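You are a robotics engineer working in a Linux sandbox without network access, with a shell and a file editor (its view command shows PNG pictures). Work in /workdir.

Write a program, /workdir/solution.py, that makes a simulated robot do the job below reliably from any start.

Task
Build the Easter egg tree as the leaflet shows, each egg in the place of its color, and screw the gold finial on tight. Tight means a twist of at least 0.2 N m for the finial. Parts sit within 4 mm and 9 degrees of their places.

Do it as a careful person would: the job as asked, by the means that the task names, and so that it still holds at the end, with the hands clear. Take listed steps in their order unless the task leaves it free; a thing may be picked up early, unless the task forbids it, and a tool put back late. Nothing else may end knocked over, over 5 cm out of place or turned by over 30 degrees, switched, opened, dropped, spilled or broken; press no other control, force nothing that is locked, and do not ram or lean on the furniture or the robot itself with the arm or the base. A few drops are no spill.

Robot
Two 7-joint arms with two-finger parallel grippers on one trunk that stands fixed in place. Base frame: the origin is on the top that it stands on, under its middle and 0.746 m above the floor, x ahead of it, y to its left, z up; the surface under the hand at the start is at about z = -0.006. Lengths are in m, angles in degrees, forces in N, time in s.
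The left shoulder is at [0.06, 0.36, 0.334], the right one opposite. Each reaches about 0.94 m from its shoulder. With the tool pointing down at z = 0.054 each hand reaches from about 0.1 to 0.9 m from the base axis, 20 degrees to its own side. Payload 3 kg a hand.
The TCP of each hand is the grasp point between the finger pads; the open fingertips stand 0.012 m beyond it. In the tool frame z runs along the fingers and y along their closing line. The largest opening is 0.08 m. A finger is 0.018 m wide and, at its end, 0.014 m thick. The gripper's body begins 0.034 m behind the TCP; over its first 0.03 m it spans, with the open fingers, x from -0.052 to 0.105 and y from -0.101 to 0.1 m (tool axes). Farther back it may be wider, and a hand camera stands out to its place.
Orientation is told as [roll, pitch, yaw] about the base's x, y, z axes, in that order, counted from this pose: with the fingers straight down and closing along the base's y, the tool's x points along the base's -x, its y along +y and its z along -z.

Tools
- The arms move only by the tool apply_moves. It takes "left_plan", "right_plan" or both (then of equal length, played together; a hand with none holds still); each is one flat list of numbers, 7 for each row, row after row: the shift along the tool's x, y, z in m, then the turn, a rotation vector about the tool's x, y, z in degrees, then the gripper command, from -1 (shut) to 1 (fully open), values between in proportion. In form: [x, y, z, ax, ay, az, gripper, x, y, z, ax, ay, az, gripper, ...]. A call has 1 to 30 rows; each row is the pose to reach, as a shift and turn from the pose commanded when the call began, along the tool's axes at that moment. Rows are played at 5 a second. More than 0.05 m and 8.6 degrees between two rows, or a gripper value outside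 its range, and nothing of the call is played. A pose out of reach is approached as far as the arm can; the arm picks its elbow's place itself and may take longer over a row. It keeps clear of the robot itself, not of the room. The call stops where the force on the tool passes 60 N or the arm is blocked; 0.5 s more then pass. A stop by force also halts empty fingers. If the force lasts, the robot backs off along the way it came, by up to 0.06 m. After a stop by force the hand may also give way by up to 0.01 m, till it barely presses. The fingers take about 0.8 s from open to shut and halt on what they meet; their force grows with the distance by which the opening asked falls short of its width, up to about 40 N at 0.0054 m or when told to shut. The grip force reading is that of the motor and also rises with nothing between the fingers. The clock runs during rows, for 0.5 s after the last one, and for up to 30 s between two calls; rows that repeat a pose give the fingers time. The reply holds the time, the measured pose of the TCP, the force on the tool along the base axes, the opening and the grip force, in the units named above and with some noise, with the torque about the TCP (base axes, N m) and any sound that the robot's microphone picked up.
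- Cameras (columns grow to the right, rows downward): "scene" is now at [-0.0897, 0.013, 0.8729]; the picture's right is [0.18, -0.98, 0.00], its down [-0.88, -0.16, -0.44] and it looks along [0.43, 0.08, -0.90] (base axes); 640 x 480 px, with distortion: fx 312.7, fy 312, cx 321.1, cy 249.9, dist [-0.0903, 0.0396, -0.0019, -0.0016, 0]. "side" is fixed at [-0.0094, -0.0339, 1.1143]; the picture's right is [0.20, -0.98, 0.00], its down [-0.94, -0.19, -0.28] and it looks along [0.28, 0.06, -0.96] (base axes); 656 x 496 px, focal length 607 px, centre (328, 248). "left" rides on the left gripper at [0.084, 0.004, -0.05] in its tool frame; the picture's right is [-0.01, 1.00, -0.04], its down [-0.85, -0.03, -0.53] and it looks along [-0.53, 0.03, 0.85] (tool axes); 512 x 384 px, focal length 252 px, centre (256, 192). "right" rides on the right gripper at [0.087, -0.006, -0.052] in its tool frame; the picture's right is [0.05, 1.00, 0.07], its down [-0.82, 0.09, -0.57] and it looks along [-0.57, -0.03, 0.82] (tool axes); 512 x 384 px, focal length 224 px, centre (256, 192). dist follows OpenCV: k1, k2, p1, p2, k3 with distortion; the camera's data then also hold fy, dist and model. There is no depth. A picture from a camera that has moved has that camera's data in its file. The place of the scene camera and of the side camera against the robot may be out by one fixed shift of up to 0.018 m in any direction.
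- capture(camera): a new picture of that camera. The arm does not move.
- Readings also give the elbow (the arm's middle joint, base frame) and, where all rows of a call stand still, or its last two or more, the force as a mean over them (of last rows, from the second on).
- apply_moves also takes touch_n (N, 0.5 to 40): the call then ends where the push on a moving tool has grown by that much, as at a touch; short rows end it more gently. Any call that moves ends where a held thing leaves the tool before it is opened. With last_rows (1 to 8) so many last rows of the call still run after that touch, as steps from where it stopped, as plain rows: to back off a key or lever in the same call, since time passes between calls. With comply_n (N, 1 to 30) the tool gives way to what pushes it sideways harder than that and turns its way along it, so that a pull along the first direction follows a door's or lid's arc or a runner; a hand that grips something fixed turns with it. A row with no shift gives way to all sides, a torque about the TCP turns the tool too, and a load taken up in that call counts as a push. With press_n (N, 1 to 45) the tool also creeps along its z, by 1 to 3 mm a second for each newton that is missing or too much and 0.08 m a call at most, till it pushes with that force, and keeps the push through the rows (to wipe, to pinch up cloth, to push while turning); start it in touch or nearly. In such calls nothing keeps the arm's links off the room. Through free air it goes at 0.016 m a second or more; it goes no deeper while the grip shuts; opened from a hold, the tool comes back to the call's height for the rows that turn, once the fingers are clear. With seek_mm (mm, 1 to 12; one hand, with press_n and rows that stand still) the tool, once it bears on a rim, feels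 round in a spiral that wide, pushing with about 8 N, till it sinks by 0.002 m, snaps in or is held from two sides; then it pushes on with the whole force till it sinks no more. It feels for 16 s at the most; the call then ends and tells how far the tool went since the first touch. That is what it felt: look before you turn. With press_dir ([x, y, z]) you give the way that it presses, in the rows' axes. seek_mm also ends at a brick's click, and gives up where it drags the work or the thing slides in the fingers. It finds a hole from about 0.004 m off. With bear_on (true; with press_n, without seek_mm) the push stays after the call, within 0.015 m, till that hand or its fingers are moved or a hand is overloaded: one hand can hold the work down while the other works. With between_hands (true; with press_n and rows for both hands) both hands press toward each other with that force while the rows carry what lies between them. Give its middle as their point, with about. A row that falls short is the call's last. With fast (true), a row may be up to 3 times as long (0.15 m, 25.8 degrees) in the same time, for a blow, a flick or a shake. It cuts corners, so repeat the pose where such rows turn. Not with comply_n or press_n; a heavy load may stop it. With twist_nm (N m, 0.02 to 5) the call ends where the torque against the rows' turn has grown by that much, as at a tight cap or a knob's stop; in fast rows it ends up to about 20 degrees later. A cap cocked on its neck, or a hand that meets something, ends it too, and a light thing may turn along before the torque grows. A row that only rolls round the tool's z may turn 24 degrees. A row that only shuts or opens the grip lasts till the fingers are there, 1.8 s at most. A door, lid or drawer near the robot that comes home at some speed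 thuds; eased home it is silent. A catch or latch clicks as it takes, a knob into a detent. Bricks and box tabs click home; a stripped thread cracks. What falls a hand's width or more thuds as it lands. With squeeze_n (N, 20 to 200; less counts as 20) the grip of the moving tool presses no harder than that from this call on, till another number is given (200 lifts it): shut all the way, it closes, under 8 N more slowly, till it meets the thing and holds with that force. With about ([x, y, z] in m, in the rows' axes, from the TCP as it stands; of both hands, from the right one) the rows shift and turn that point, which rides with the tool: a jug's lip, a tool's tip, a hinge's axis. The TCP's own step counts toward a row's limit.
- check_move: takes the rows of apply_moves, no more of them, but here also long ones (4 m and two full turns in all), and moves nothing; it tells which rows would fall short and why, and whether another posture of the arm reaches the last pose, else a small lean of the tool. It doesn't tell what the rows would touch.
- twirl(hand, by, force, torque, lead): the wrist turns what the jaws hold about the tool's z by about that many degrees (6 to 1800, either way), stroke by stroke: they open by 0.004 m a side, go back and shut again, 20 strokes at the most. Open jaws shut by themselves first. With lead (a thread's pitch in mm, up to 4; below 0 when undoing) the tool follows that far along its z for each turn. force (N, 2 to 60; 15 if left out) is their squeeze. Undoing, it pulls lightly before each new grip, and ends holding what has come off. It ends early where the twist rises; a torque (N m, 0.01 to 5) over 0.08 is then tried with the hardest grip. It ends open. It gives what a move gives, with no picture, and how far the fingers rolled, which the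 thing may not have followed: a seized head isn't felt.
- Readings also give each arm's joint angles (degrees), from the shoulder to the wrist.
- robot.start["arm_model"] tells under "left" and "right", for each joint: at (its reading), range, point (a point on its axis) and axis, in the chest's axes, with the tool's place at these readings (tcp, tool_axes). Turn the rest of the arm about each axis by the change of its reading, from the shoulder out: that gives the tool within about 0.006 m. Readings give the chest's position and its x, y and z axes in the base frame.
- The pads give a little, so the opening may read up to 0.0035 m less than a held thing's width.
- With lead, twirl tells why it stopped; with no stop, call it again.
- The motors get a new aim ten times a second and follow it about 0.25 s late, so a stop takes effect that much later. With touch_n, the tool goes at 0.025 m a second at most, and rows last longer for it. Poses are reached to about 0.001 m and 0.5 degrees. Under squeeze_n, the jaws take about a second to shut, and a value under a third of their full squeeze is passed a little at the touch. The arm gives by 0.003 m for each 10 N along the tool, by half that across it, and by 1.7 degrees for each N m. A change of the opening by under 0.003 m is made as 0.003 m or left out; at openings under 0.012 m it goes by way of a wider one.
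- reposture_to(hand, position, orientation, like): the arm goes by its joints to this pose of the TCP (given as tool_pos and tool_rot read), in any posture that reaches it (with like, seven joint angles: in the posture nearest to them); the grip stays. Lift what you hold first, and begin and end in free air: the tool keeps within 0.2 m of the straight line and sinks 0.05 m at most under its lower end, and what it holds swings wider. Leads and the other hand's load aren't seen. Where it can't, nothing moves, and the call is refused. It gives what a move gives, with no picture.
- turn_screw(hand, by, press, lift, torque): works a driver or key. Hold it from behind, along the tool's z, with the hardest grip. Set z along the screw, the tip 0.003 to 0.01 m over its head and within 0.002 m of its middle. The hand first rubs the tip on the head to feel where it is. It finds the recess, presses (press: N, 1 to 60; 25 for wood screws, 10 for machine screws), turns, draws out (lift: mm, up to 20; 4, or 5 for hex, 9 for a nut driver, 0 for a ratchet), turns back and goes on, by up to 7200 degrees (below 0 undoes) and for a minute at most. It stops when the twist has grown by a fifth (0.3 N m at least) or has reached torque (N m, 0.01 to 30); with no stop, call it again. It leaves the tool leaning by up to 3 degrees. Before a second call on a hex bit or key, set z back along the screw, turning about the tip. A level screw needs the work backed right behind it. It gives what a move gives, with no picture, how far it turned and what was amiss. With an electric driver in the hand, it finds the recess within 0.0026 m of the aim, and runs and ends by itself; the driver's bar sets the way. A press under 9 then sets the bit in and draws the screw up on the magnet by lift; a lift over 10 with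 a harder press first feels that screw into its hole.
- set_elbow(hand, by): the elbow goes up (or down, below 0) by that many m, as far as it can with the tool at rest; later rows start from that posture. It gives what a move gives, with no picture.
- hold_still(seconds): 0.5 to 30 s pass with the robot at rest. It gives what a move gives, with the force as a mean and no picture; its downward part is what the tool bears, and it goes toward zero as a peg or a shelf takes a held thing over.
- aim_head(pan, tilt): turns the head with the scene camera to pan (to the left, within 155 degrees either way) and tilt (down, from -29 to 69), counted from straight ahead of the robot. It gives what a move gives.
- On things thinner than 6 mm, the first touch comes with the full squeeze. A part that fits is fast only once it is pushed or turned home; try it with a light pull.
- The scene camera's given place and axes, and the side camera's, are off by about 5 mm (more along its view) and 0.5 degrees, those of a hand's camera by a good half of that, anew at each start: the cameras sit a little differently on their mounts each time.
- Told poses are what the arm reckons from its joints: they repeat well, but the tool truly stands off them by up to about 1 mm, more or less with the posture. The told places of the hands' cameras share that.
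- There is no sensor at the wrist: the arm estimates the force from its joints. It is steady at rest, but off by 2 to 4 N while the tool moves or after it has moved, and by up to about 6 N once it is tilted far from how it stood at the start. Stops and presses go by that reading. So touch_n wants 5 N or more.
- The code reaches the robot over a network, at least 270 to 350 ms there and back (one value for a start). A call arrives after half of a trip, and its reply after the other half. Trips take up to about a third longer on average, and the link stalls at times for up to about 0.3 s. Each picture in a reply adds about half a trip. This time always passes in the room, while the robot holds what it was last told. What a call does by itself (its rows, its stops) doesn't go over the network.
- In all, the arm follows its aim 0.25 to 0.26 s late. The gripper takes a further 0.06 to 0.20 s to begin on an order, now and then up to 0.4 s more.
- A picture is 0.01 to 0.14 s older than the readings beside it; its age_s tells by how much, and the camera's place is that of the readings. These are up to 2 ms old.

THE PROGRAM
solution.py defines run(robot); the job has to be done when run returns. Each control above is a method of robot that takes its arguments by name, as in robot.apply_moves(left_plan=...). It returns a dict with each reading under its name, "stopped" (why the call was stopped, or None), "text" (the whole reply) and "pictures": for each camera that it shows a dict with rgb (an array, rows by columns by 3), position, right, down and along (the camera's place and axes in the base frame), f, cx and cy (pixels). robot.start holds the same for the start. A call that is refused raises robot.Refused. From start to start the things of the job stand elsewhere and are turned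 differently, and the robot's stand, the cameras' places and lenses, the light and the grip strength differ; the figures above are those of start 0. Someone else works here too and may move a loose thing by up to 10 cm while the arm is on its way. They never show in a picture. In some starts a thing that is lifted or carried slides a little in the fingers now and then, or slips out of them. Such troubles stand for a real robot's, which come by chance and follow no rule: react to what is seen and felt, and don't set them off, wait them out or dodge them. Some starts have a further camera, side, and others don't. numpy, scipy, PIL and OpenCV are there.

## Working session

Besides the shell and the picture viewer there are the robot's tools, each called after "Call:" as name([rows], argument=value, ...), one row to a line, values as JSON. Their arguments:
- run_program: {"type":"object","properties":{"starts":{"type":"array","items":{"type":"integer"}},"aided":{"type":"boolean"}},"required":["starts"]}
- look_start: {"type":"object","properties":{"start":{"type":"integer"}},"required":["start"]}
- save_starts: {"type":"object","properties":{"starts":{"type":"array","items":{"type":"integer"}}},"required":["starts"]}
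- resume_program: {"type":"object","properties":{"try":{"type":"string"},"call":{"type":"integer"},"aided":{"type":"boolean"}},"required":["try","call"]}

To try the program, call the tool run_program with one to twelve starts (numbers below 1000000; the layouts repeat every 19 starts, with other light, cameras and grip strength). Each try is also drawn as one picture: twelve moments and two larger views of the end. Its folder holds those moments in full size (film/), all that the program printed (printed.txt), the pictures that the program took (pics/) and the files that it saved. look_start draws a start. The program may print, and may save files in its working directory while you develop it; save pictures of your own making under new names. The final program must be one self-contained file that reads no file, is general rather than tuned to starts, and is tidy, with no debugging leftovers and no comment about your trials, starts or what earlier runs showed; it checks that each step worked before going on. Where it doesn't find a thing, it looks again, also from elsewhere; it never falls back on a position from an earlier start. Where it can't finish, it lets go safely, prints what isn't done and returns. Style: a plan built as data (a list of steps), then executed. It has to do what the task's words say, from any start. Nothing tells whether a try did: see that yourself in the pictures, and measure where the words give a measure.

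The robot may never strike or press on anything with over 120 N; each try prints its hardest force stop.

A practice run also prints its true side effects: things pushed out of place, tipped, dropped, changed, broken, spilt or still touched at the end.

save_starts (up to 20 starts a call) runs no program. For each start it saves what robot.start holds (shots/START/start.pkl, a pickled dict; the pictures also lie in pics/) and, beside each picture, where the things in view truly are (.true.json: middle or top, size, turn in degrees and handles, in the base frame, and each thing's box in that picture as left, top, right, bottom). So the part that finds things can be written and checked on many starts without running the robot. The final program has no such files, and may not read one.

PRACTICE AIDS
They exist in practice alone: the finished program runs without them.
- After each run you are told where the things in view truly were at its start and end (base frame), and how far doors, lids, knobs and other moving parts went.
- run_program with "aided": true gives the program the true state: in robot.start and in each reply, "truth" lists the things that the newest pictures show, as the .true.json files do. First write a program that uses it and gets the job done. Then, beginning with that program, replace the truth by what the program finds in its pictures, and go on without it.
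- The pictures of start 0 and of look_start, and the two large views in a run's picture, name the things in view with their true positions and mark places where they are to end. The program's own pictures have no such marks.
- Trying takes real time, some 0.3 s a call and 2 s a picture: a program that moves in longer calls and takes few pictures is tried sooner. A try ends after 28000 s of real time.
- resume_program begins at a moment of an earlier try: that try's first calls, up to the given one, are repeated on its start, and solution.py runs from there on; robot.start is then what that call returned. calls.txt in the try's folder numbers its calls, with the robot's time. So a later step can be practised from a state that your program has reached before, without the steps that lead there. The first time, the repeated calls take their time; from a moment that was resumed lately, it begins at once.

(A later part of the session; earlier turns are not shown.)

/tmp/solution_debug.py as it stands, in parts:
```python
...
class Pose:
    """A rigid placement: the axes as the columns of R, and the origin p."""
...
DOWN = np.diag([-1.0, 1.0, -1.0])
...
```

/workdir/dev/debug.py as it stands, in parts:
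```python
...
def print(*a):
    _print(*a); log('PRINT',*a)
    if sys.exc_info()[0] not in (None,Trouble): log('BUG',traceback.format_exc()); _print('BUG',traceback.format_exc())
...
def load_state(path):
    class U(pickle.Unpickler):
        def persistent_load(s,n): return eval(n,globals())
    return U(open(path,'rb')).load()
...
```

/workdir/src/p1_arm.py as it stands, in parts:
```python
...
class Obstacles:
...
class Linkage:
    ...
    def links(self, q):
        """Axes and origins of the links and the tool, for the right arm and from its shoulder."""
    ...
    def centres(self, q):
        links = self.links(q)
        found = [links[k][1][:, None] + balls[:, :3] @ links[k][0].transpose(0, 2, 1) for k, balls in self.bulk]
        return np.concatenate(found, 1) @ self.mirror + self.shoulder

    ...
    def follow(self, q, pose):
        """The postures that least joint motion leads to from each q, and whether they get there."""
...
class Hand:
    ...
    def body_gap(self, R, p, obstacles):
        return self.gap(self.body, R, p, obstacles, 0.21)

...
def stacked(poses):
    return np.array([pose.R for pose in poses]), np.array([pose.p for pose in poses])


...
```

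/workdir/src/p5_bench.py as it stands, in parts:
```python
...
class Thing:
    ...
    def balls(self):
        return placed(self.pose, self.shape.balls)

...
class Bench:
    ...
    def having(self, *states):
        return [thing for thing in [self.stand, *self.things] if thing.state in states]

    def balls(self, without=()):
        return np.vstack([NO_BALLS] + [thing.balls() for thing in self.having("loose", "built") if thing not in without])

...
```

```bash
cd /workdir && cat src/p1_arm.py
```

```text
# ---------------------------------------------------------------- obstacles

def chain(a, b, radius, spacing=None):
    """Balls (x, y, z, radius) strung from a to b."""
    a, b = np.asarray(a, float), np.asarray(b, float)
    count = int(np.ceil(length(b - a) / (spacing or radius))) + 1
    return np.c_[np.linspace(a, b, count), np.full(count, radius)]


def placed(pose, balls):
    return np.c_[pose(balls[:, :3]), balls[:, 3]]


def swollen(balls, by):
    return balls + (0, 0, 0, by)


class Box:
    SIGNS = np.array(list(itertools.product((-1, 1), repeat=3)))

    def __init__(self, low, high, pose=None):
        pose = (pose or Pose()) @ Pose(p=np.add(low, high) / 2)
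        half = np.abs(np.subtract(high, low)) / 2
        self.corners = pose(self.SIGNS * half)
        self.slabs = np.column_stack([pose.R.T, pose.p @ pose.R, half])


def box_gap(boxes, points):
    """Distance of each point from the nearest of the boxes."""
    slabs = np.vstack([np.zeros((0, 5))] + [box.slabs for box in boxes])
    flat = points.reshape(-1, 3)
    over = (np.abs(slabs[:, :3] @ flat.T - slabs[:, 3:4]) - slabs[:, 4:]).reshape(len(boxes), 3, len(flat))
    gaps = np.sqrt((np.maximum(over, 0) ** 2).sum(1)) + np.minimum(over.max(1), 0)
    return gaps.min(0, initial=1).reshape(points.shape[:-1])


NO_BALLS = np.zeros((0, 4))


class Obstacles:
    def __init__(self, boxes=(), balls=()):
        self.boxes = list(boxes)
        self.balls = np.vstack([NO_BALLS, *balls])

    def __add__(self, other):
        return Obstacles(self.boxes + other.boxes, [self.balls, other.balls])

    def near(self, points, reach):
        flat = points.reshape(-1, 3)
        span = reach + self.balls[:, 3:]
        return self.balls[((self.balls[:, :3] > flat.min(0) - span) & (self.balls[:, :3] < flat.max(0) + span)).all(1)]

    def gap(self, points, reach=0.15):
        """Distance of each point from the nearest obstacle."""
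        gap, balls = box_gap(self.boxes, points), self.near(points, reach)
        if len(balls):
            apart = cdist(balls[:, :3], points.reshape(-1, 3))
            apart -= balls[:, 3:]
            gap = np.minimum(gap, apart.min(0).reshape(gap.shape))
        return gap


# ---------------------------------------------------------------- the robot's shape

def about(axis, angles):
    """Rotations about the y (1) or z (2) axis, one for each angle."""
    i, j = (2, 0) if axis == 1 else (0, 1)
    R = np.zeros((len(angles), 3, 3))
    R[:, axis, axis] = 1
    R[:, i, i] = R[:, j, j] = np.cos(angles)
    R[:, j, i] = np.sin(angles)
    R[:, i, j] = -R[:, j, i]
    return R


class Linkage:
    """One arm's kinematics and bulk. The left arm is the right one's mirror image."""

    CAPSULES = (  # link, one end, other end, radius; in the axes of the link
        (0, (0, -0.075, 0), (0, 0.075, 0), 0.058),
        (1, (0, 0, 0.05), (0, 0, 0.27), 0.062),
        (2, (0, -0.056, 0), (0, 0.056, 0), 0.058),
        (2, (-0.05, -0.03, 0.04), (-0.0825, 0, 0.17), 0.06),
        (3, (0, 0.04, -0.2), (0, 0.085, -0.12), 0.042),
        (3, (0, 0.088, -0.09), (0, 0.085, -0.04), 0.046),
        (3, (0, 0, 0), (0, 0.08, 0), 0.053),
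        (4, (-0.088, 0, -0.038), (-0.088, 0, 0.07), 0.048),
    )
    SHOULDER_BALLS, WRIST_BALLS = 6, 7

    def __init__(self, start, side):
        model = start["arm_model"][side]
        points = np.array(model["point"])
        self.mirror = np.diag([1.0, 1.0 if side == "right" else -1.0, 1.0])
        self.low, self.high = np.radians(model["range"]).T
        self.shoulder = points[0] + start["chest position"]
        self.upper = length(points[2] - points[1])
        self.crank = length(points[3] - points[2])
        self.fore = np.sqrt(length(points[4] - points[3]) ** 2 - self.crank ** 2)
        reach = np.array(model["tcp"]) - points[4]
        along = abs(reach @ unit(model["axis"][6]))
        self.wrist_to_tool = np.array([-np.sqrt(reach @ reach - along ** 2), 0, along])
        self.bulk = [(link, chain(a, b, radius, 0.045)) for link, a, b, radius in self.CAPSULES]
        self.radii = np.concatenate([balls[:, 3] for _, balls in self.bulk])
        self.owners = np.concatenate([np.full(len(balls), link) for link, balls in self.bulk])
        foot = self.shoulder * [1, 1, 0]
        self.column = np.vstack([chain(foot, self.shoulder, 0.062, 0.03), chain(foot, foot + 0.06 * EZ, 0.076, 0.03),
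                                 chain(foot + [-0.04, 0, 0.03], foot + [-0.08, 0, 0.03], 0.095)])

    def links(self, q):
        """Axes and origins of the links and the tool, for the right arm and from its shoulder."""
        q = np.atleast_2d(q)
        zero = np.zeros((len(q), 3))
        first = about(2, q[:, 0])
        upper = first @ about(1, q[:, 1]) @ about(2, q[:, 2])
        elbow = upper @ [self.crank, 0, self.upper]
        lower = upper @ about(1, q[:, 3])
        wrist = elbow + lower @ [-self.crank, 0, self.fore]
        fore = lower @ about(2, q[:, 4])
        last = fore @ about(1, q[:, 5])
        return [(first, zero), (upper, zero), (lower, elbow), (fore, wrist), (last, wrist),
                (last @ about(2, q[:, 6]), wrist + last @ self.wrist_to_tool)]

    def tools(self, q):
        R, p = self.links(q)[-1]
        return self.mirror @ R @ self.mirror, p @ self.mirror + self.shoulder

    def tool(self, q):
        R, p = self.tools(q)
        return Pose(R[0], p[0])

    def centres(self, q):
        links = self.links(q)
        found = [links[k][1][:, None] + balls[:, :3] @ links[k][0].transpose(0, 2, 1) for k, balls in self.bulk]
        return np.concatenate(found, 1) @ self.mirror + self.shoulder

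    def fold_gap(self, centres):
        """Room between the shoulder and the forearm."""
        shoulder, forearm = self.owners == 0, self.owners >= 3
        apart = length(centres[:, shoulder, None] - centres[:, None, forearm])
        return (apart - self.radii[shoulder, None] - self.radii[forearm]).min((1, 2))

    def slack(self, q):
        """Degrees left to the nearest joint limit."""
        return np.degrees(np.minimum(q - self.low, self.high - q).min(-1))

    def solutions(self, pose):
        """All postures that reach a pose, sampled along the last joint."""
        q7 = np.tile(np.arange(self.low[6], self.high[6], np.radians(0.75)), 2)
        last = self.mirror @ pose.R @ self.mirror @ about(2, -q7)
        wrist = (pose.p - self.shoulder) @ self.mirror - last @ self.wrist_to_tool
        a, b = np.hypot(self.upper, self.crank), np.hypot(self.fore, self.crank)
        with np.errstate(invalid="ignore", divide="ignore"):
            q4 = np.arccos(((wrist ** 2).sum(1) - a * a - b * b) / (2 * a * b))
            q4 += np.arctan2(self.crank, self.upper) + np.arctan2(self.crank, self.fore)
            u = -(about(1, -q4) @ [self.crank, 0, self.upper] + [-self.crank, 0, self.fore])
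            v = -np.einsum("nji,nj->ni", last, wrist)
            spread = np.arccos(u[:, 2] / np.hypot(v[:, 0], v[:, 2])) * np.repeat([1, -1], len(q7) // 2)
        q6 = wrap(np.arctan2(-v[:, 0], v[:, 2]) + spread, 2 * np.pi)
        q5 = np.arctan2(0, u[:, 0]) - np.arctan2(v[:, 1], v[:, 0] * np.cos(q6) + v[:, 2] * np.sin(q6))
        upper = last @ about(1, -q6) @ about(2, -q5) @ about(1, -q4)
        found = []
        for sign in (1, -1):
            q1 = np.arctan2(sign * upper[:, 1, 2], sign * upper[:, 0, 2])
            q2 = sign * np.arccos(np.clip(upper[:, 2, 2], -1, 1))
            q3 = np.arctan2(sign * upper[:, 2, 1], -sign * upper[:, 2, 0])
            found.append(np.stack([q1, q2, q3, q4, wrap(q5, 2 * np.pi), q6, q7], 1))
        q = np.vstack(found)
        q = q[np.isfinite(q).all(1)]
        return q[self.slack(q) > 1.5]

    def follow(self, q, pose):
        """The postures that least joint motion leads to from each q, and whether they get there."""
        R, p = self.mirror @ pose.R @ self.mirror, (pose.p - self.shoulder) @ self.mirror
        for _ in range(4):
            first, upper, lower, fore, last, tool = self.links(q)
            error = np.c_[p - tool[1], 0.5 * np.cross(tool[0], R[None], axis=1).sum(2)]
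            axes = np.stack([first[0][..., 2], first[0][..., 1], upper[0][..., 2], lower[0][..., 1],
                             fore[0][..., 2], fore[0][..., 1], last[0][..., 2]], 1)
            pivots = np.stack([first[1]] * 3 + [lower[1], fore[1], fore[1], tool[1]], 1)
            JT = np.concatenate([np.cross(axes, tool[1][:, None] - pivots), axes], 2)
            q = q + (JT @ np.linalg.solve(JT.transpose(0, 2, 1) @ JT + 1e-5 * np.eye(6), error[..., None]))[..., 0]
        return q, np.abs(error).max(1) < 1e-3


class Hand:
    """The gripper with its camera, as boxes in the tool's axes."""

    def __init__(self, camera, side):
        root, cube = np.array([0.022, 0, -0.088]), camera([0, 0, -0.014])
        grip_side = 1 if side == "right" else -1
        self.body = [
            Box((-0.022, -0.103, -0.1), (0.022, 0.103, -0.034)),
            Box((-0.053, -0.019, -0.082), (-0.02, 0.019, -0.044)),
            Box((-0.034, -0.034, -0.11), (0.034, 0.034, -0.08)),
            Box((-0.026, 0, -0.15), (0.026, 0.1 * grip_side, -0.1)),
            Box((-0.016, -0.016, -0.03), (0.016, 0.016, 0.001), camera),
            Box((-0.007, -0.007, 0), (0.007, 0.007, length(cube - root)), Pose(swing(EZ, cube - root), root)),
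        ]
        self.balls = np.vstack([chain((0, -0.08, -0.065), (0, 0.08, -0.065), 0.045), chain((-0.035, 0, -0.062), cube, 0.028),
                                chain((0, -0.04, -0.01), (0, 0.04, -0.01), 0.03)])

    @staticmethod
    @functools.cache
    def fingers(opening):
        shapes = ((0.009, 0, 0.0145, -0.007, 0.012), (0.009, 0.003, 0.02, -0.017, -0.007),
                  (0.0105, 0.009, 0.028, -0.034, -0.017))
        return [Box((-wide, sign * (opening / 2 + inner), back), (wide, sign * (opening / 2 + outer), front))
                for wide, inner, outer, back, front in shapes for sign in (-1, 1)]

    @staticmethod
    def gap(boxes, R, p, obstacles, reach):
        """Clearance of these boxes at each of the tool's poses."""
        corners = np.vstack([box.corners for box in boxes])
        gap = box_gap(obstacles.boxes, p[:, None] + corners @ R.transpose(0, 2, 1)).min(1)
        balls = obstacles.near(p, reach)
        offsets = balls[:, :3] - p[:, None]
        pose, ball = np.nonzero(length(offsets) - balls[:, 3] < reach)
        if len(pose):
            local = np.einsum("nj,nji->ni", offsets[pose, ball], R[pose])
            np.minimum.at(gap, pose, box_gap(boxes, local) - balls[ball, 3])
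        return gap

    def body_gap(self, R, p, obstacles):
        return self.gap(self.body, R, p, obstacles, 0.21)

    def finger_gap(self, R, p, obstacles, opening):
        return self.gap(self.fingers(opening), R, p, obstacles, 0.12)


def stacked(poses):
    return np.array([pose.R for pose in poses]), np.array([pose.p for pose in poses])


def densify(poses, step=0.02, degrees=8.0):
    dense = [poses[0]]
    for a, b in zip(poses, poses[1:]):
        count = max(1, int(np.ceil(max(length(b.p - a.p) / step, a.angle_to(b) / degrees))))
        dense += [a.toward(b, k / count) for k in range(1, count + 1)]
    return dense


# ---------------------------------------------------------------- one arm in motion

FULL_OPENING = 0.08
TRUNK = np.vstack([chain((0, 0, -0.01), (0, 0, 0.03), 0.054, 0.01), chain((-0.01, 0, 0.05), (-0.01, 0, 0.3), 0.05, 0.02),
                   chain((-0.02, 0, 0.3), (-0.12, 0, 0.9), 0.06, 0.04)])


class Arm:
    """Plans one arm's ways clear of the room, and plays them."""

    def __init__(self, robot, side):
        self.robot, self.side, self.sign = robot, side, 1 if side == "left" else -1
        self.linkage = Linkage(robot.start, side)
        self.told_mount = told_tool(robot.start, side).inv @ told_camera(robot.start["pictures"][side])
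        self.mount = self.told_mount
        self.hand = Hand(self.mount, side)
        self.other = None
        self.surroundings = Obstacles
        self.load = NO_BALLS
        self.rest = np.radians([-8 if side == "left" else 6, -30, 0, 148, 0, 62, 0])
        self.parked = self.staying = False
        self.trail, self.failures = [], []
        self.read(robot.start)
        self.aim = self.tool
        self.grip = self.bite = self.width

    # -- readings

    def read(self, reply):
        self.reply = reply
        self.tool = told_tool(reply, self.side)
        self.q = np.radians(reply[self.side + "_joint angles"])
        self.width = reply[self.side + "_grip_width"]

    def ask(self, control, **arguments):
        """Calls a control and takes in its readings. After a stop, both tools aim at where they are."""
        reply = getattr(self.robot, control)(**arguments)
        for arm in self, self.other:
            arm.read(reply)
            if reply["stopped"]:
                arm.aim = arm.tool

    def bulk(self):
        """Balls round the arm where it is to be while the other one works."""
        q = self.q if self.staying else self.rest
        return np.vstack([np.c_[self.linkage.centres(q)[0], self.linkage.radii], self.linkage.column,
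                          placed(self.linkage.tool(q), np.vstack([self.hand.balls, self.load]))])

    # -- planning

    def robot_obstacles(self):
        return Obstacles(balls=[TRUNK, swollen(self.other.bulk(), 0.02)])

    def arm_gap(self, q, obstacles):
        centres, radii = self.linkage.centres(q), self.linkage.radii
        first, last = Linkage.SHOULDER_BALLS, -Linkage.WRIST_BALLS
        gap = ((obstacles + self.robot_obstacles()).gap(centres[:, first:]) - radii[first:]).min(1)
        own = Obstacles(balls=[swollen(self.linkage.column, 0.02)]).gap(centres[:, last:]) - radii[last:]
        return np.minimum.reduce([gap, own.min(1), self.linkage.fold_gap(centres)])

    def hand_gaps(self, R, p, obstacles, opening, load=NO_BALLS):
        """Clearances of the hand's body, its fingers and its load at each pose, less what the robot keeps from itself."""
        robot = np.vstack([self.other.bulk(), self.linkage.column])
        wide, close = (obstacles + Obstacles(balls=[swollen(TRUNK, margin - 0.014), swollen(robot, margin)])
                       for margin in (0.028, 0.014))
        carried = np.ones(len(p))
        if len(load):
            carried = (close.gap(p[:, None] + load[:, :3] @ R.transpose(0, 2, 1), 0.06) - load[:, 3]).min(1)
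        return np.c_[self.hand.body_gap(R, p, wide), self.hand.finger_gap(R, p, close, opening), carried]

    def misgivings(self, R, p):
        """The cost of poses like those at which this arm has already met trouble."""
        count = np.zeros(len(p))
        for pose in self.failures:
            count += (length(p - pose.p) < 0.012) & ((R * pose.R).sum((1, 2)) > 1 + 2 * np.cos(np.radians(22)))
        return np.where(count > 1, np.inf, 2.5 * count)

    def awkwardness(self, q):
        degrees = np.degrees(q)
        cramped = np.maximum(0, 1 - self.linkage.slack(q) / 12) + np.maximum(0, degrees[:, 5] - 125) / 8
        twisted = (degrees[:, 2] / 90) ** 2 + (degrees[:, 4] / 140) ** 2 + ((degrees[:, 0] - 25) / 150) ** 2
        return 2 * cramped + twisted + 0.1 * np.abs(q - self.q).max(1)

    def postures(self, pose, count=8):
        """A varied handful of the least awkward postures for a pose."""
        q = self.linkage.solutions(pose)
        q = q[np.argsort(self.awkwardness(q))]
        chosen = []
        while len(q) and len(chosen) < count:
            chosen.append(q[0])
            q = q[np.abs(q - q[0]).max(1) > np.radians(20)]
        return np.array(chosen).reshape(-1, 7)

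    def posture_for(self, poses, obstacles):
        """(cost, posture at the first pose) from which the arm can go through all poses, or None."""
        first = self.postures(poses[0])
        if not len(first):
            return None
        q, fine, trail = first, np.ones(len(first), bool), [first]
        for pose in densify(poses, 0.05, 15)[1:]:
            q, arrived = self.linkage.follow(q, pose)
            fine &= arrived & (self.linkage.slack(q) > 1.5)
            trail.append(q)
        if not fine.any():
            return None
        trail = np.array(trail)[:, fine]
        gap = self.arm_gap(trail.reshape(-1, 7), obstacles).reshape(len(trail), -1).min(0)
        cost = self.awkwardness(trail.reshape(-1, 7)).reshape(len(trail), -1).max(0) + np.maximum(0, 0.05 - gap) * 40
        lurch = np.degrees(np.abs(np.diff(trail, axis=0)).max((0, 2), initial=0))
        cost += np.maximum(0, lurch / 18 - 1)
        cost[(gap < 0.012) | (lurch > 50)] = np.inf
        best = np.argmin(cost)
        return (cost[best], trail[0, best]) if np.isfinite(cost[best]) else None

    def gaps(self, q, obstacles):
        """Clearances of the arm, the hand's body, the fingers and the load, in each posture."""
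        hand = self.hand_gaps(*self.linkage.tools(q), obstacles, self.width, self.load)
        return np.c_[self.arm_gap(q, obstacles), hand]

    # -- moving

    def travel(self, goal):
        """Goes to a posture through free air; the other arm makes room first."""
        if not self.other.staying:
            self.other.park()
        self.parked = False
        for q in Route(self, goal, self.surroundings()).find():
            self.trail = self.trail[-8:] + [q]
            self.sweep_to(q)

    def park(self):
        if not self.parked:
            stayed, self.other.staying = self.other.staying, True
            try:
                self.travel(self.rest)
            finally:
                self.other.staying = stayed
            self.parked = True

    def sweep_to(self, goal, depth=0):
        """One straight move of the joints, halved where the robot would refuse it or correct the tool's way or lean."""
        axes, places = self.linkage.tools(np.linspace(self.q, goal, 15))
        strays = length(places - np.linspace(places[0], places[-1], 15)).max() > 0.13
        dips = places[:, 2].min() < places[[0, -1], 2].min() - 0.03
        sways = length(axes[:, 2] - unit(np.linspace(axes[0, 2], axes[-1, 2], 15))).max() > (0.05 if len(self.load) else 0.12)
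        if depth >= 3 or not (strays or dips or sways):
            pose = self.linkage.tool(goal)
            angles = Rotation.from_matrix(pose.R @ DOWN).as_euler("xyz", degrees=True)
            try:
                self.ask("reposture_to", hand=self.side, position=pose.p.tolist(), orientation=angles.tolist(),
                         like=np.degrees(goal).tolist())
                return self.arrive(pose)
            except self.robot.Refused:
                if depth >= 3:
                    return self.move(*map(Pose, axes[2::2], places[2::2]))
        for part in ((self.q + goal) / 2, goal):
            self.sweep_to(part, depth + 1)

    def arrive(self, pose):
        self.check_load()
        if self.reply["stopped"] or length(self.tool.p - pose.p) > 4 * MM or self.tool.angle_to(pose) > 2:
            self.aim = self.tool
            raise Trouble(f"the {self.side} arm did not arrive: {self.reply['stopped'] or 'it fell short'}")
        self.aim = pose

    def play(self, poses, **options):
        """Plays one row for each pose; tells whether the call was stopped or fell short."""
        command = float(np.clip(2 * self.grip / FULL_OPENING - 1, -1, 1))
        for k in range(0, len(poses), 30):
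            steps = [self.aim.inv @ pose for pose in poses[k:k + 30]]
            rows = np.array([[*step.p, *np.degrees(rotvec(step.R)), command] for step in steps]).round(7)
            rows[:, 5] = np.unwrap(rows[:, 5], period=360)
            try:
                self.ask("apply_moves", **{self.side + "_plan": rows.ravel().tolist()}, **options)
            except self.robot.Refused as refusal:
                raise Trouble(f"the {self.side} arm would not move: {refusal}") from None
            halted = self.reply["stopped"] or "out of reach" in self.reply["text"]
            self.aim = self.tool if halted else poses[k:k + 30][-1]
            self.check_load()
            if halted:
                return True
        return False

    def check_load(self):
        if len(self.load) and "left the tool" in self.reply["text"]:
            self.width = self.robot.hold_still(seconds=1)[self.side + "_grip_width"]
        if len(self.load) and self.width < self.bite / 3:
            self.load, self.aim = NO_BALLS, self.tool
            raise Trouble(f"the part has left the {self.side} hand")

    def move(self, *poses, step=0.03):
        """Straight moves of the tool through free air."""
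        self.play(densify([self.aim, *poses], step)[1:])
        self.arrive(poses[-1])

    def trim(self, pose):
        """Makes up for what the tool is still short of a pose, unless something is in its way."""
        for _ in range(2):
            if length(pose.p - self.tool.p) > 0.35 * MM or self.tool.angle_to(pose) > 0.6:
                self.play([self.aim @ self.tool.inv @ pose])
            if length(self.reply[self.side + "_contact_force"]) > 9:
                self.play([self.tool])
                return

    def feel(self, goal, touch=6.0, step=0.005):
        """A slow straight move that ends at a touch; tells whether it did. A touch counts when it repeats."""
        for attempt in range(5):
            before = self.tool.p
            if not self.play(densify([self.aim, goal], step, 3)[1:], touch_n=touch):
                return False
            if attempt and length(self.tool.p - before) < 1.2 * MM:
                break
        return True

    def open_to(self, width):
        self.grip = width
        self.play([self.aim])

    def shut(self, squeeze):
        self.grip = 0.0
        self.play([self.aim], squeeze_n=squeeze)
        self.bite = self.width

    def roll_room(self, sense):
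        """By how many degrees the wrist can still roll clockwise (1) or back (-1)."""
        limit = self.linkage.high[6] if sense != self.sign else self.linkage.low[6]
        return max(np.degrees(abs(limit - self.q[6])) - 35, 1)

    def roll(self, centre, degrees, advance=0.0, **options):
        """Rolls the tool about its own direction through a centre; gives the degrees that it has rolled."""
        start, before = self.aim, self.q[6]
        shares = np.linspace(0, 1, int(np.ceil(abs(degrees) / 20)) + 1)[1:]
        poses = [start.turned_about(centre, turn(start.z, share * degrees)).shifted(share * advance * start.z)
                 for share in shares]
        return -self.sign * np.degrees(self.q[6] - before) if self.play(poses, **options) else degrees

    def twist(self):
        """The torque against a clockwise roll."""
        return -self.tool.z @ self.reply[self.side + "_wrist_torque"]


def fixed_parts(arms):
    return np.vstack([TRUNK] + [arm.linkage.column for arm in arms])


class Route:
    """Finds postures to pass through, by straight moves of the joints, from an arm's present posture to a goal."""

    WANTED = np.array([0.03, 0.022, 0.022, 0.018])  # clearances of the arm, the hand's body, the fingers and the load
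    CHECKS = np.array([28, 28, 24, 24, 10, 12, 7])  # for each radian of each joint

    def __init__(self, arm, goal, obstacles):
        self.arm, self.linkage, self.obstacles, self.ends = arm, arm.linkage, obstacles, np.array([arm.q, goal])
        self.at_ends, self.caution = arm.gaps(self.ends, obstacles) - 2 * MM, 1.0

    def find(self):
        for self.caution in 1.0, 0.4, 0.15:
            postures = [self.ends[1]] if self.passable(*self.ends) else self.by_stopovers() or self.by_groping()
            if postures:
                return postures
        raise Trouble(f"no clear way for the {self.arm.side} arm")

    def clear(self, q):
        """Which postures have room enough; less will do near ends that are tight themselves."""
        away = np.abs(q[:, None] - self.ends).max(2)
        needed = np.minimum(self.caution * self.WANTED, (self.at_ends + self.caution * 0.03 * away[..., None]).min(1))
        return (self.arm.gaps(q, self.obstacles) >= needed).all(1)

    def line(self, a, b):
        return np.linspace(a, b, int(np.abs(b - a) @ self.CHECKS) + 3)

    def passable(self, a, b):
        q = self.line(a, b)
        return self.clear(q[2::5]).all() and self.clear(q).all()

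    def stopovers(self):
        """Postures that the arm has come by, and others above and between the ends."""
        found = list(self.arm.trail)
        for q in np.linspace(*self.ends, 5):
            pose = self.linkage.tool(q)
            for shift in ((0, 0, 0.05), (0, 0, 0.12), (-0.07, 0, 0.05), (0.06, 0, 0.1), (-0.09, 0, -0.04),
                          (0, 0, 0.29 - pose.p[2]), -0.08 * pose.z):
                options = self.linkage.solutions(pose.shifted(shift))
                if len(options):
                    found.append(options[np.argmin(length(options - q))])
            found += [np.r_[np.radians([swung, -25, 0, 143, 0, 62]), q[6]] for swung in (10, 40)]
        return np.array(found)

    def by_stopovers(self):
        extra = self.stopovers()
        nodes = np.vstack([self.ends, extra[self.clear(extra)]])
        places, proven = self.linkage.tools(nodes)[1], set()
        cost = np.abs(nodes[:, None] - nodes).max(2) + 3 * length(places[:, None] - places) + 0.3
        for _ in range(150):
            _, before = dijkstra(cost, indices=0, return_predecessors=True)
            if before[1] < 0:
                break
            path = [1]
            while path[0]:
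                path.insert(0, int(before[path[0]]))
            for edge in zip(path, path[1:]):
                if edge not in proven and not self.passable(nodes[edge[0]], nodes[edge[1]]):
                    cost[edge] = cost[edge[::-1]] = 0
                    break
                proven.add(edge)
            else:
                return list(nodes[path[1:]])
        return None

    def by_groping(self):
        """Grows trails of clear moves from both ends till two of them meet."""
        low = np.maximum(self.ends.min(0) - 0.8, self.linkage.low + 0.05)
        high = np.minimum(self.ends.max(0) + 0.8, self.linkage.high - 0.05)
        trails = [[[end]] for end in self.ends]
        for k, target in enumerate(np.random.default_rng(0).uniform(low, high, (2500, 7))):
            if self.grow(trails[k % 2], target, 14) and self.grow(trails[1 - k % 2], trails[k % 2][-1][-1], None):
                out, back = trails[0][-1], trails[1][-1]
                if np.allclose(out[-1], back[-1]):
                    return self.shortened(out + back[-2::-1])
        return None

    def grow(self, trails, target, steps):
        """Extends the nearest trail toward a target; tells whether it got anywhere."""
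        trail = trails[np.argmin(np.abs([trail[-1] for trail in trails] - target) @ self.CHECKS)]
        q = self.line(trail[-1], target)[1:steps]
        free = np.cumprod(self.clear(q)).sum()
        if free:
            trails.append(trail + [q[free - 1]])
        return free > 0

    def shortened(self, trail):
        postures = []
        while len(trail) > 1:
            trail = trail[next(k for k in range(len(trail) - 1, 0, -1) if k == 1 or self.passable(trail[0], trail[k])):]
            postures.append(trail[0])
        return postures
```

View /workdir/runs/052_start18/film.png

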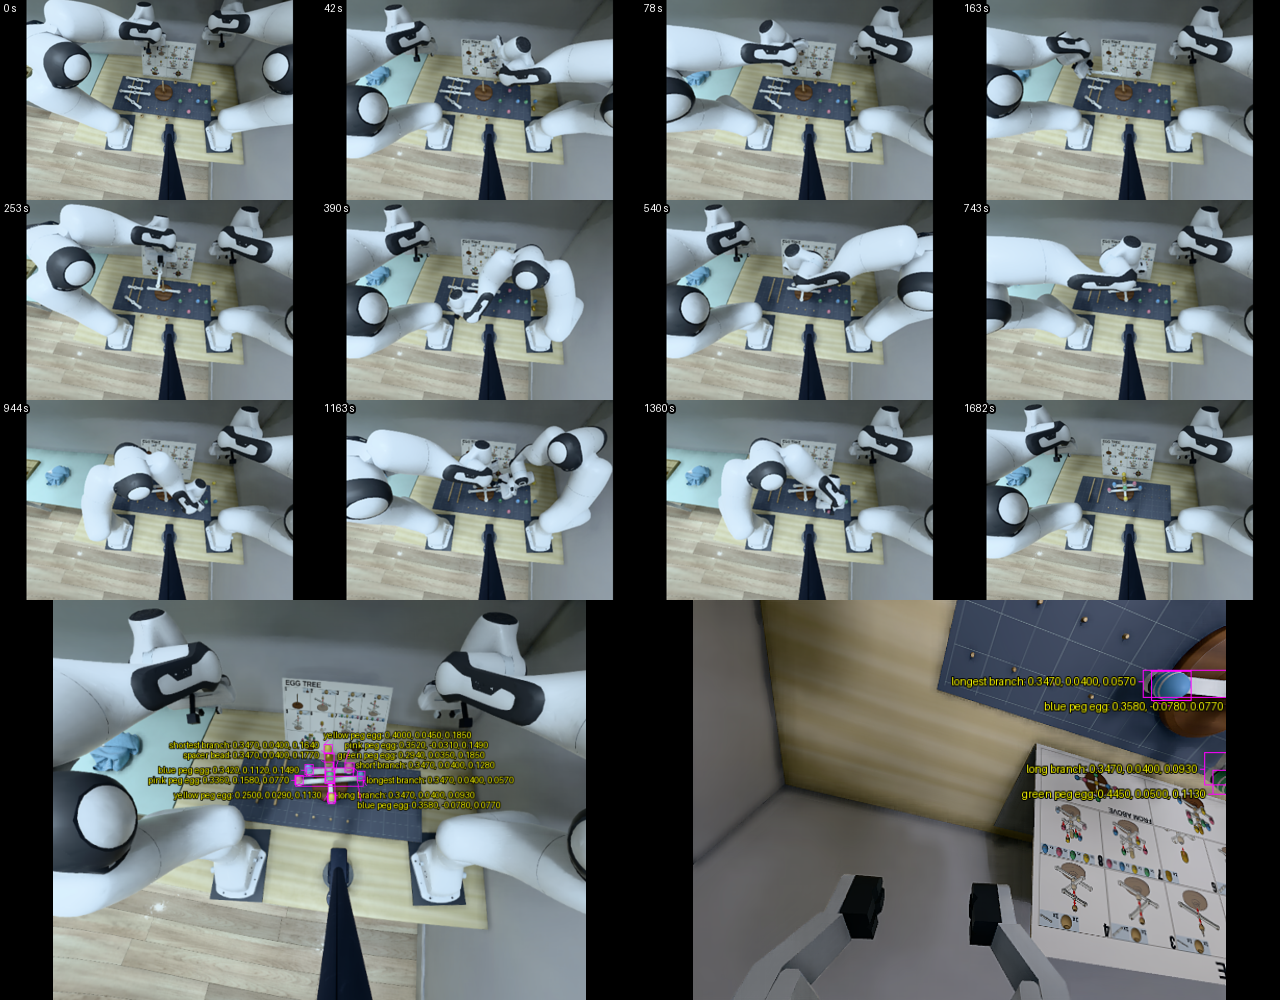

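```bash
cd /workdir && cat dev/lg.sh; dev/lg.sh 054_start18 405 430 260; cat dev/o7.py
```

```text
#!/bin/sh
# usage: lg.sh run from_call to_call  (all lines between)
awk -v a=$2 -v b=$3 '/^[0-9]+ /{n=$1} n>=a && n<=b' runs/$1*/log.txt | sed 's/, /,/g' | cut -c1-${4:-200}
405 770.5 repos r [0.1272,-0.0923,0.1332] [-0.1,-25.1,125.6] F [-0.3,-1.3,-1.2] 0.02 w 0.043 [6,2,34,166,-111,-26,28] 
406 772.1 repos r [0.1976,-0.0927,0.083] [0.0,-25.2,125.8] F [-1.3,-1.4,-0.4] -0.06 w 0.043 [-1,22,32,153,-128,-17,32] 
407 capture right #102
    fit pink egg sup 0.77 n 156 d [0.2,0.1,0.0] 0.7
    fit green egg sup 0.73 n 179 d [0.0,-0.6,0.3] 0.7
    fit finial sup 0.76 n 70 d [-0.3,0.4,-0.1] 0.7
    fit finial sup 0.76 n 70 d [-0.2,0.4,0.0] 0.8
408 776.1 apply r [0.1837,-0.0728,0.0331] [0.0,-25.1,126.2] F [-1.0,-0.1,-0.3] 0.11 w 0.043  
409 777.6 apply r [0.1838,-0.0729,0.0192] [0.0,-25.2,126.2] F [-0.8,-0.6,-0.4] 0.03 w 0.043  
410 capture right #103
    fit pink egg sup 0.73 n 179 d [-0.0,0.3,-0.5] 0.4
    fit finial sup 0.77 n 101 d [0.7,-0.8,0.0] 0.3
    fit finial sup 0.76 n 101 d [0.7,-0.7,0.0] 0.2
411 779.3 apply r [0.1844,-0.0743,0.0194] [0.0,-25.2,126.2] F [-1.8,-0.5,0.4] -0.03 w 0.043  
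412 781.0 apply r [0.1836,-0.0744,0.0194] [0.0,-25.2,126.2] F [-1.6,-0.2,-0.3] -0.01 w 0.0271  
413 782.8 apply r [0.1969,-0.0917,0.0833] [0.0,-25.2,126.2] F [-1.8,-1.0,-0.9] -0.12 w 0.0271  
414 788.1 repos r [0.266,-0.1323,0.0945] [-12.4,-9.3,108.7] F [-1.5,-0.5,-1.8] -0.01 w 0.0271 [-7,5,36,159,-127,-4,49] 
415 790.2 repos r [0.2881,-0.1068,0.0985] [-35.9,19.7,104.3] F [-1.2,1.6,0.0] -0.1 w 0.0271 [11,0,46,163,-91,36,32] 
416 791.9 repos r [0.2927,-0.0946,0.1043] [-33.5,29.0,88.0] F [-0.8,0.6,-0.1] -0.11 w 0.0271 [15,8,48,154,-65,55,22] 
417 793.8 repos r [0.2332,-0.0993,0.1094] [-17.6,44.9,81.1] F [-2.0,0.1,-0.2] -0.08 w 0.0271 [19,16,49,145,-38,74,11] 
418 795.2 repos r [0.1982,-0.1005,0.0989] [-1.8,46.7,84.4] F [-0.7,0.1,-0.2] 0.09 w 0.0271 [17,20,50,143,-27,74,7] 
419 796.9 repos r [0.1846,-0.0321,0.0707] [0.3,49.4,90.1] F [-1.0,0.0,0.5] 0.09 w 0.0271 [41,30,33,129,-25,78,5] 
420 capture right #104
    in hand True sup 0.85/0.84 d [-1.1,-0.1,-0.2] [-0.0,0.1,-0.0]  0.0s
  seat [184.4,-71.3,25.2] goal [184.5,-73.4,19.0]
421 799.4 apply r [0.1846,-0.0719,0.0392] [0.3,49.4,90.1] F [-1.1,-0.6,-0.6] 0.19 w 0.0271  
422 800.5 apply r [0.1845,-0.0715,0.0391] [-0.5,49.4,89.5] F [-0.4,-0.8,0.0] 0.09 w 0.0271  
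423 803.2 apply r [0.1843,-0.0709,0.0253] [-0.4,49.4,89.6] F [-1.8,0.0,0.1] 0.19 w 0.0271  ['touch']
424 804.8 apply r [0.1843,-0.0708,0.0253] [-0.4,49.4,90.1] F [-1.6,0.5,-0.4] 0.23 w 0.0271  ['touch']
425 806.0 apply r [0.1842,-0.0708,0.0253] [-0.4,49.4,90.1] F [-1.8,0.4,-0.6] 0.24 w 0.042  
426 808.0 apply r [0.1841,-0.0255,0.0644] [-0.5,49.4,90.0] F [-1.4,-0.4,-0.2] 0.0 w 0.042  
427 capture right #105
  to_take finial  (1.96,'left',[184.0,-68.2,23.0],'tilt 0') 0.6s
428 810.3 apply l [0.4357,0.4131,0.3342] [0.1,0.2,8.0] F [-0.5,-0.8,0.3] 0.07 w 0.042  
429 812.2 repos r [0.1983,-0.1009,0.099] [-1.4,46.6,84.6] F [-1.5,0.1,0.0] 0.08 w 0.042 [19,19,48,144,-26,74,5] 
430 814.0 repos r [0.3601,-0.1901,0.1907] [-13.2,28.7,37.8] F [-2.2,0.3,-0.9] 0.09 w 0.042 [11,-6,26,146,-13,68,2] 
"""when did the built branches move, other than in threading/straightening"""
from dev.st import *
for d in sorted(glob.glob('runs/%s*'%sys.argv[1])):
    try: S=shots(d[5:])
    except Exception as e: continue
    last={}; out=[]
    for s in S:
        ev=[]
        for u in s['truth'] or []:
            if 'branch' in u['name'] and u['centre'][2]>0.045:
                n=u['name']; own=s['tag'] in('thread on the '+n,'straighten the '+n)
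                if n in last and not own:
                    dy=wrap(u['yaw']-last[n][0]['yaw']); dp=length(np.subtract(u['centre'],last[n][0]['centre']))*1000
                    if abs(dy)>1.5 or dp>1.5: ev.append('%s %+.0f/%.0fmm'%(n[:-7],dy,dp)); since=last[n][1]
                last[n]=u,s['n']
        if ev: out.append('[%s %d-%d: %s]'%(s['tag'][:12],since,s['n'],', '.join(ev)))
    print(d[5:],*out,flush=True)
```

```bash
cd /workdir && cat dev/st.py; cat dev/spy.py | head -120; cat dev/debug.py | head -120; ls runs/054_start18 | head -60; sed -n 419,427p runs/054_start18/calls.txt | cut -c1-300
```

```text
"""load a saved Builder state offline"""
import pickle,time,glob,sys,os
for f in sorted(glob.glob('/workdir/src/p*.py')): exec(compile(open(f).read(),f,'exec'))
np.set_printoptions(suppress=True,linewidth=200,precision=3)
def load_state(path):
    class U(pickle.Unpickler):
        def persistent_load(s,n): return eval(n,globals())
    B=U(open('/workdir/runs/'+path,'rb')).load()
    for a in B.arms: a.failures=getattr(a,"failures",[]); a.bite=getattr(a,"bite",a.width)
    return B
def shots(run): return pickle.load(open('/workdir/runs/%s/shots.pkl'%run,'rb'))['shots']
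class Rb: pass
def shot(B,s):
    rb=Rb(); B.eyes.robot=rb; rb.capture=lambda camera:{'pictures':{camera:s['data']}}
    a=B.arms[SIDES.index(s['cam'])]; a.width=s['width']; p=B.eyes.capture(a); p.truth=s['truth']; p.tool=a.tool; return p

import pickle,time
LOGF=open('log.txt','w',buffering=1)
def log(*a): LOGF.write(' '.join(map(str,a))+'\n')
class Spy:
    def __init__(s,r): s.r=r; s.start=r.start; s.Refused=r.Refused; s.truth=r.start.get('truth') or []; s.n=0; s.shots=[]; s.last=r.start; s.tag=''; s.wall=0
    def __getattr__(s,name):
        def f(**k):
            t0=time.time()
            try: r=getattr(s.r,name)(**k)
            except s.Refused as e: log('REFUSED',name,e,{a:(np.round(b,3).tolist() if not isinstance(b,str) else b) for a,b in k.items()}); raise
            s.wall+=time.time()-t0; s.n+=1
            if r.get('truth'): s.truth=r['truth']
            side=k.get('hand') or ('left' if 'left_plan' in k else 'right')
            if name=='reposture_to' and r['stopped']: log('WANTED',np.round(k['like']))
            if name=='capture':
                c=k['camera']; s.shots.append(dict(tag=s.tag,n=s.n,cam=c,data=r['pictures'][c],width=s.last.get(c+'_grip_width'),truth=r.get('truth'))); log(s.n,'capture',c,'#%d'%(len(s.shots)-1))
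            elif 't' in r:
                s.last=r
                log(s.n,r['t'],name[:5],side[0],r[side+'_tool_pos'],r[side+'_tool_rot'],'F',r[side+'_contact_force'],r[side+'_wrist_torque'][2],'w',r[side+'_grip_width'],np.round(r[side+'_joint angles']).astype(int).tolist() if name[0]=='r' else '',['touch' if 'changed by as much' in l else l[:150] for l in r['text'].split('\n') if not l.startswith(('left_','right_','chest','head','t:','left joints','right joints','stops so'))] or '')
            else: log(s.n,name,r['text'][:200])
            return r
        return f

# ---- development wrapper
import builtins,traceback
_run=run; _print=builtins.print; SPY=[None]; BUILD=[None]
import sys
def print(*a):
    _print(*a); log('PRINT',*a)
    if sys.exc_info()[0] not in (None,Trouble): log('BUG',traceback.format_exc()); _print('BUG',traceback.format_exc())
def _f(v,k=1000,n=1): return np.round(np.asarray(v)*k,n).tolist()
def true_of(t):
    if t.pose is None or not SPY[0].truth: return ''
    c=t.pose((0,0,(t.shape.top-t.shape.foot)/2)); U=[u for u in SPY[0].truth if t.kind in u['name'] and (t.kind in('bead','stand') or u['name'].split()[0]==t.name.split()[0])]
    if not U: return ''
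    u=min(U,key=lambda u:length(c-u['centre'])); return 'ERR %s tilt %.0f/%s'%(_f(c-u['centre']),angle_between(t.pose.z,EZ),u['tilt'])+(' yaw %.1f/%s'%(heading(t.pose.x),u['yaw']) if t.kind=='branch' else '')
def hook(cls,name,after,before=None):
    old=getattr(cls,name)
    def new(s,*a,**k):
        t0=time.time(); b=before and before(s,*a,**k); r=old(s,*a,**k); after(s,a,k,r,time.time()-t0,b); return r
    setattr(cls,name,new)
def state(B):
    tag=SPY[0].n
    keep=[(o,o.robot) for o in [B,B.eyes,*B.arms]]
    for o,_ in keep: o.robot=None
    import types
    class P(pickle.Pickler):
        def persistent_id(s,o):
            if isinstance(o,(type,types.FunctionType)) and getattr(o,'__module__',None)==Builder.__module__: return o.__qualname__
    try: P(open('state_%d.pkl'%tag,'wb')).dump(B)
    except Exception as e: log('no state',e)
    for o,r in keep: o.robot=r
def load_state(path):
    class U(pickle.Unpickler):
        def persistent_load(s,n): return eval(n,globals())
    return U(open(path,'rb')).load()
def _step(s,step):
    BUILD[0]=s; SPY[0].tag=step.text; log('==== STEP',step.text,'call',SPY[0].n); state(s)
hook(Builder,'attempt',lambda s,a,k,r,t,b:log('==== done' if r else '==== FAILED',a[0].text,'%.0fs'%t,true_of(a[0].thing) if a[0].thing else ''),_step)
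hook(Builder,'prepare',lambda s,a,k,r,t,b:[log('scale',s.bench.kit.scale,'stand',_f(s.bench.stand.pose.p),heading(s.bench.mat.x),'%.0fs'%t)]+[log('  ',x.name,x.state,x.pose and _f(x.pose.p),true_of(x)) for x in s.bench.things])
hook(Finder,'fit',lambda s,a,k,r,t,b:(len(a)<4 or r.support>0.3) and len(a[1]) and log('    fit',a[0].name,'sup %.2f n %d'%(r.support,r.count),'d',_f(r.pose.p-b.p),'%.1f'%r.pose.angle_to(b)),lambda s,*a,**k:a[3] if len(a)>3 else a[0].pose)
hook(Finder,'in_hand',lambda s,a,k,r,t,b:log('    in hand',r,'sup %.2f/%.2f'%(LAST[0].support,max(f.support for f in LAST[1:])),'d',_f((a[0].pose.p-b.p)@a[2].R),_f(rotvec(a[0].pose.R@b.R.T)@a[2].R,57.3),true_of(a[0]),'%.1fs'%t),lambda s,*a:LAST.clear() or a[0].pose)
hook(Finder,'find_lost',lambda s,a,k,r,t,b:log('  find_lost',r,'%.1fs'%t,[(x.name,x.state,x.pose and _f(x.pose.p),true_of(x)) for x in b][:3]),lambda s,*a:s.bench.having('lost'))
hook(Planner,'to_take',lambda s,a,k,r,t,b:log('  to_take',a[0].name,'ghost' if len(a)>2 else '',r and (round(float(r[0]),2),r[1].arm.side,_f(r[1].path[-1].p),'tilt %.0f'%np.degrees(np.arcsin(r[1].path[-1].x[2]))),'%.1fs'%t))
hook(Handler,'approach',lambda s,a,k,r,t,b:log('  seat',_f(r[1].p),'goal',_f(a[0].pose.p)))
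hook(Builder,'sits',lambda s,a,k,r,t,b:log('  sits',a[0].thing.name,r))
LAST=[None]; _fit=fit
def fit(*a,**k):
    LAST.append(_fit(*a,**k)); del LAST[:-60]; return LAST[-1]
def patch_state(B):
    for a in B.arms: a.trail=getattr(a,'trail',[]); a.failures=getattr(a,"failures",[]); a.bite=getattr(a,"bite",a.width); a.hand=Hand(a.told_mount,a.side); a.linkage.owners=np.concatenate([np.full(len(balls), link) for link, balls in a.linkage.bulk])
Builder.TRIES=9
ASKEW=False
if ASKEW:
    _op=Builder.over_post
    def _over(s,step,height):
        import dataclasses,random
        if step.action is Builder.thread_branch:
            a=random.choice((-1,1))*random.uniform(4,8); log('ASKEW',a); step=dataclasses.replace(step,seat=step.seat@Pose(turn(EZ,a)))
        return _op(s,step,height)
    Builder.over_post=_over
RESUME=None
def run(robot):
    robot=SPY[0]=Spy(robot); t0=time.time()
    try:
        if RESUME:
            B=load_state(RESUME); robot.n=int(RESUME.split('_')[-1][:-4])
            for o in [B,B.eyes,*B.arms]: o.robot=robot
            patch_state(B)
            B.plan,full=[s for s in B.plan],B.plan
            for step in full:
                if not step.done and not B.attempt(step) and step.vital: break
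            B.finish()
        else: _run(robot)
        B=BUILD[0]
        if B and robot.truth:
            robot.capture(camera='scene')
            for s in B.plan:
                if s.thing: log('FINAL',s.text,s.thing.state,true_of(s.thing))
    except Exception: log(traceback.format_exc()); raise
    finally:
        pickle.dump(dict(start=robot.start,shots=robot.shots),open('shots.pkl','wb')); import resource; print('wall %.0f robot %.0f calls %d rss %d'%(time.time()-t0,robot.wall,robot.n,resource.getrusage(0).ru_maxrss/1000))
calls.txt
film
film.png
log.txt
pics
printed.txt
shots.pkl
solution.py
state_135.pkl
state_164.pkl
state_213.pkl
state_248.pkl
state_275.pkl
state_302.pkl
state_331.pkl
state_361.pkl
state_574.pkl
state_600.pkl
state_627.pkl
state_651.pkl
state_679.pkl
state_70.pkl
state_704.pkl
state_740.pkl
state_769.pkl
state_797.pkl
state_93.pkl
419 796.9 s reposture_to
420 797.4 s capture
421 799.4 s apply_moves
422 800.5 s apply_moves
423 803.2 s apply_moves
424 804.8 s apply_moves
425 806.0 s apply_moves
426 808.0 s apply_moves
427 808.4 s capture
```

```bash
cd /workdir && cat > dev/k1.py <<'E'
from dev.st import *
B=load_state('054_start18/state_361.pkl'); arm=B.arms[1]; L=arm.linkage
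def P(p,r): return Pose(Rotation.from_euler('xyz',r,degrees=True).as_matrix()@DOWN.T,p)
q=np.radians([[41,30,33,129,-25,78,5]])
built=[t for t in B.bench.having('built')]
print([(t.name,t.pose.p) for t in built])
for p,r in [([0.1846,-0.0321,0.0707],[0.3,49.4,90.1]),([0.1846,-0.0719,0.0392],[0.3,49.4,90.1]),([0.1843,-0.0709,0.0253],[-0.4,49.4,89.6])]:
    q,ok=L.follow(q,P(p,r)); print(np.degrees(q).round(),ok)
    c=L.centres(q)[0]; links=L.links(q)
    for t in built:
        if t.kind!='branch': continue
        b=t.balls(); d=cdist(c,b[:,:3])-L.radii[:,None]-b[:,3]; i,j=np.unravel_index(d.argmin(),d.shape)
        k=L.owners[i]; R,o=links[k]; loc=((b[j,:3]-L.shoulder)@L.mirror-o[0])@R[0]
        print('  ',t.name,'arm gap %.1f'%(d.min()*1000),'link',k,'ball',i,'pt',b[j],'in link',loc,'hand',arm.hand.body_gap(*stacked([P(p,r)]),Obstacles(balls=[b]))*1000)
E
python -m dev.k1; python -m dev.o7 054
```

```text
[('stand', array([0.347, 0.05 , 0.002])), ('longest branch', array([0.346, 0.05 , 0.052])), ('bead', array([0.347, 0.05 , 0.069])), ('bead', array([0.347, 0.05 , 0.141])), ('bead', array([0.347, 0.05 , 0.177])), ('bead', array([0.347, 0.05 , 0.105])), ('long branch', array([0.347, 0.05 , 0.087])), ('short branch', array([0.347, 0.05 , 0.123])), ('shortest branch', array([0.347, 0.05 , 0.159]))]
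[[ 41.  30.  33. 129. -25.  78.   5.]] [ True]
   longest branch arm gap 133.7 link 4 ball 33 pt [0.337 0.049 0.052 0.006] in link [-0.141 -0.158  0.157] hand [49.766]
   long branch arm gap 38.6 link 4 ball 33 pt [0.25  0.06  0.099 0.003] in link [-0.12  -0.068  0.119] hand [13.175]
   short branch arm gap 104.8 link 4 ball 33 pt [0.338 0.05  0.123 0.006] in link [-0.087 -0.153  0.11 ] hand [41.245]
   shortest branch arm gap 49.1 link 4 ball 33 pt [0.287 0.056 0.159 0.006] in link [-0.069 -0.1    0.082] hand [11.626]
[[ 40.  31.  31. 136. -28.  72.   7.]] [ True]
   longest branch arm gap 116.9 link 4 ball 33 pt [0.337 0.049 0.052 0.006] in link [-0.138 -0.159  0.106] hand [37.895]
   long branch arm gap 20.8 link 4 ball 33 pt [0.242 0.058 0.087 0.006] in link [-0.129 -0.062  0.077] hand [26.809]
   short branch arm gap 99.9 link 4 ball 33 pt [0.338 0.05  0.123 0.006] in link [-0.085 -0.153  0.06 ] hand [40.606]
   shortest branch arm gap 48.1 link 4 ball 32 pt [0.287 0.056 0.159 0.006] in link [-0.068 -0.1    0.032] hand [61.706]
[[ 41.  33.  30. 135. -30.  71.   8.]] [ True]
   longest branch arm gap 112.0 link 4 ball 33 pt [0.337 0.049 0.052 0.006] in link [-0.124 -0.159  0.098] hand [35.511]
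   long branch arm gap 14.7 link 4 ball 33 pt [0.242 0.058 0.087 0.006] in link [-0.116 -0.062  0.069] hand [29.262]
   short branch arm gap 101.0 link 4 ball 33 pt [0.338 0.05  0.123 0.006] in link [-0.071 -0.153  0.052] hand [44.76]
   shortest branch arm gap 51.2 link 4 ball 32 pt [0.287 0.056 0.159 0.006] in link [-0.055 -0.099  0.024] hand [69.56]
054_start16 [screw the fi 404-522: longest -1/3mm, long -1/3mm, short -3/2mm, shortest -3/3mm]
054_start18 [screw the fi 420-427: long -7/1mm, short -6/1mm, shortest -6/0mm] [screw the fi 457-569: longest -1/2mm, long -1/2mm, short -2/1mm, shortest -3/2mm]
```

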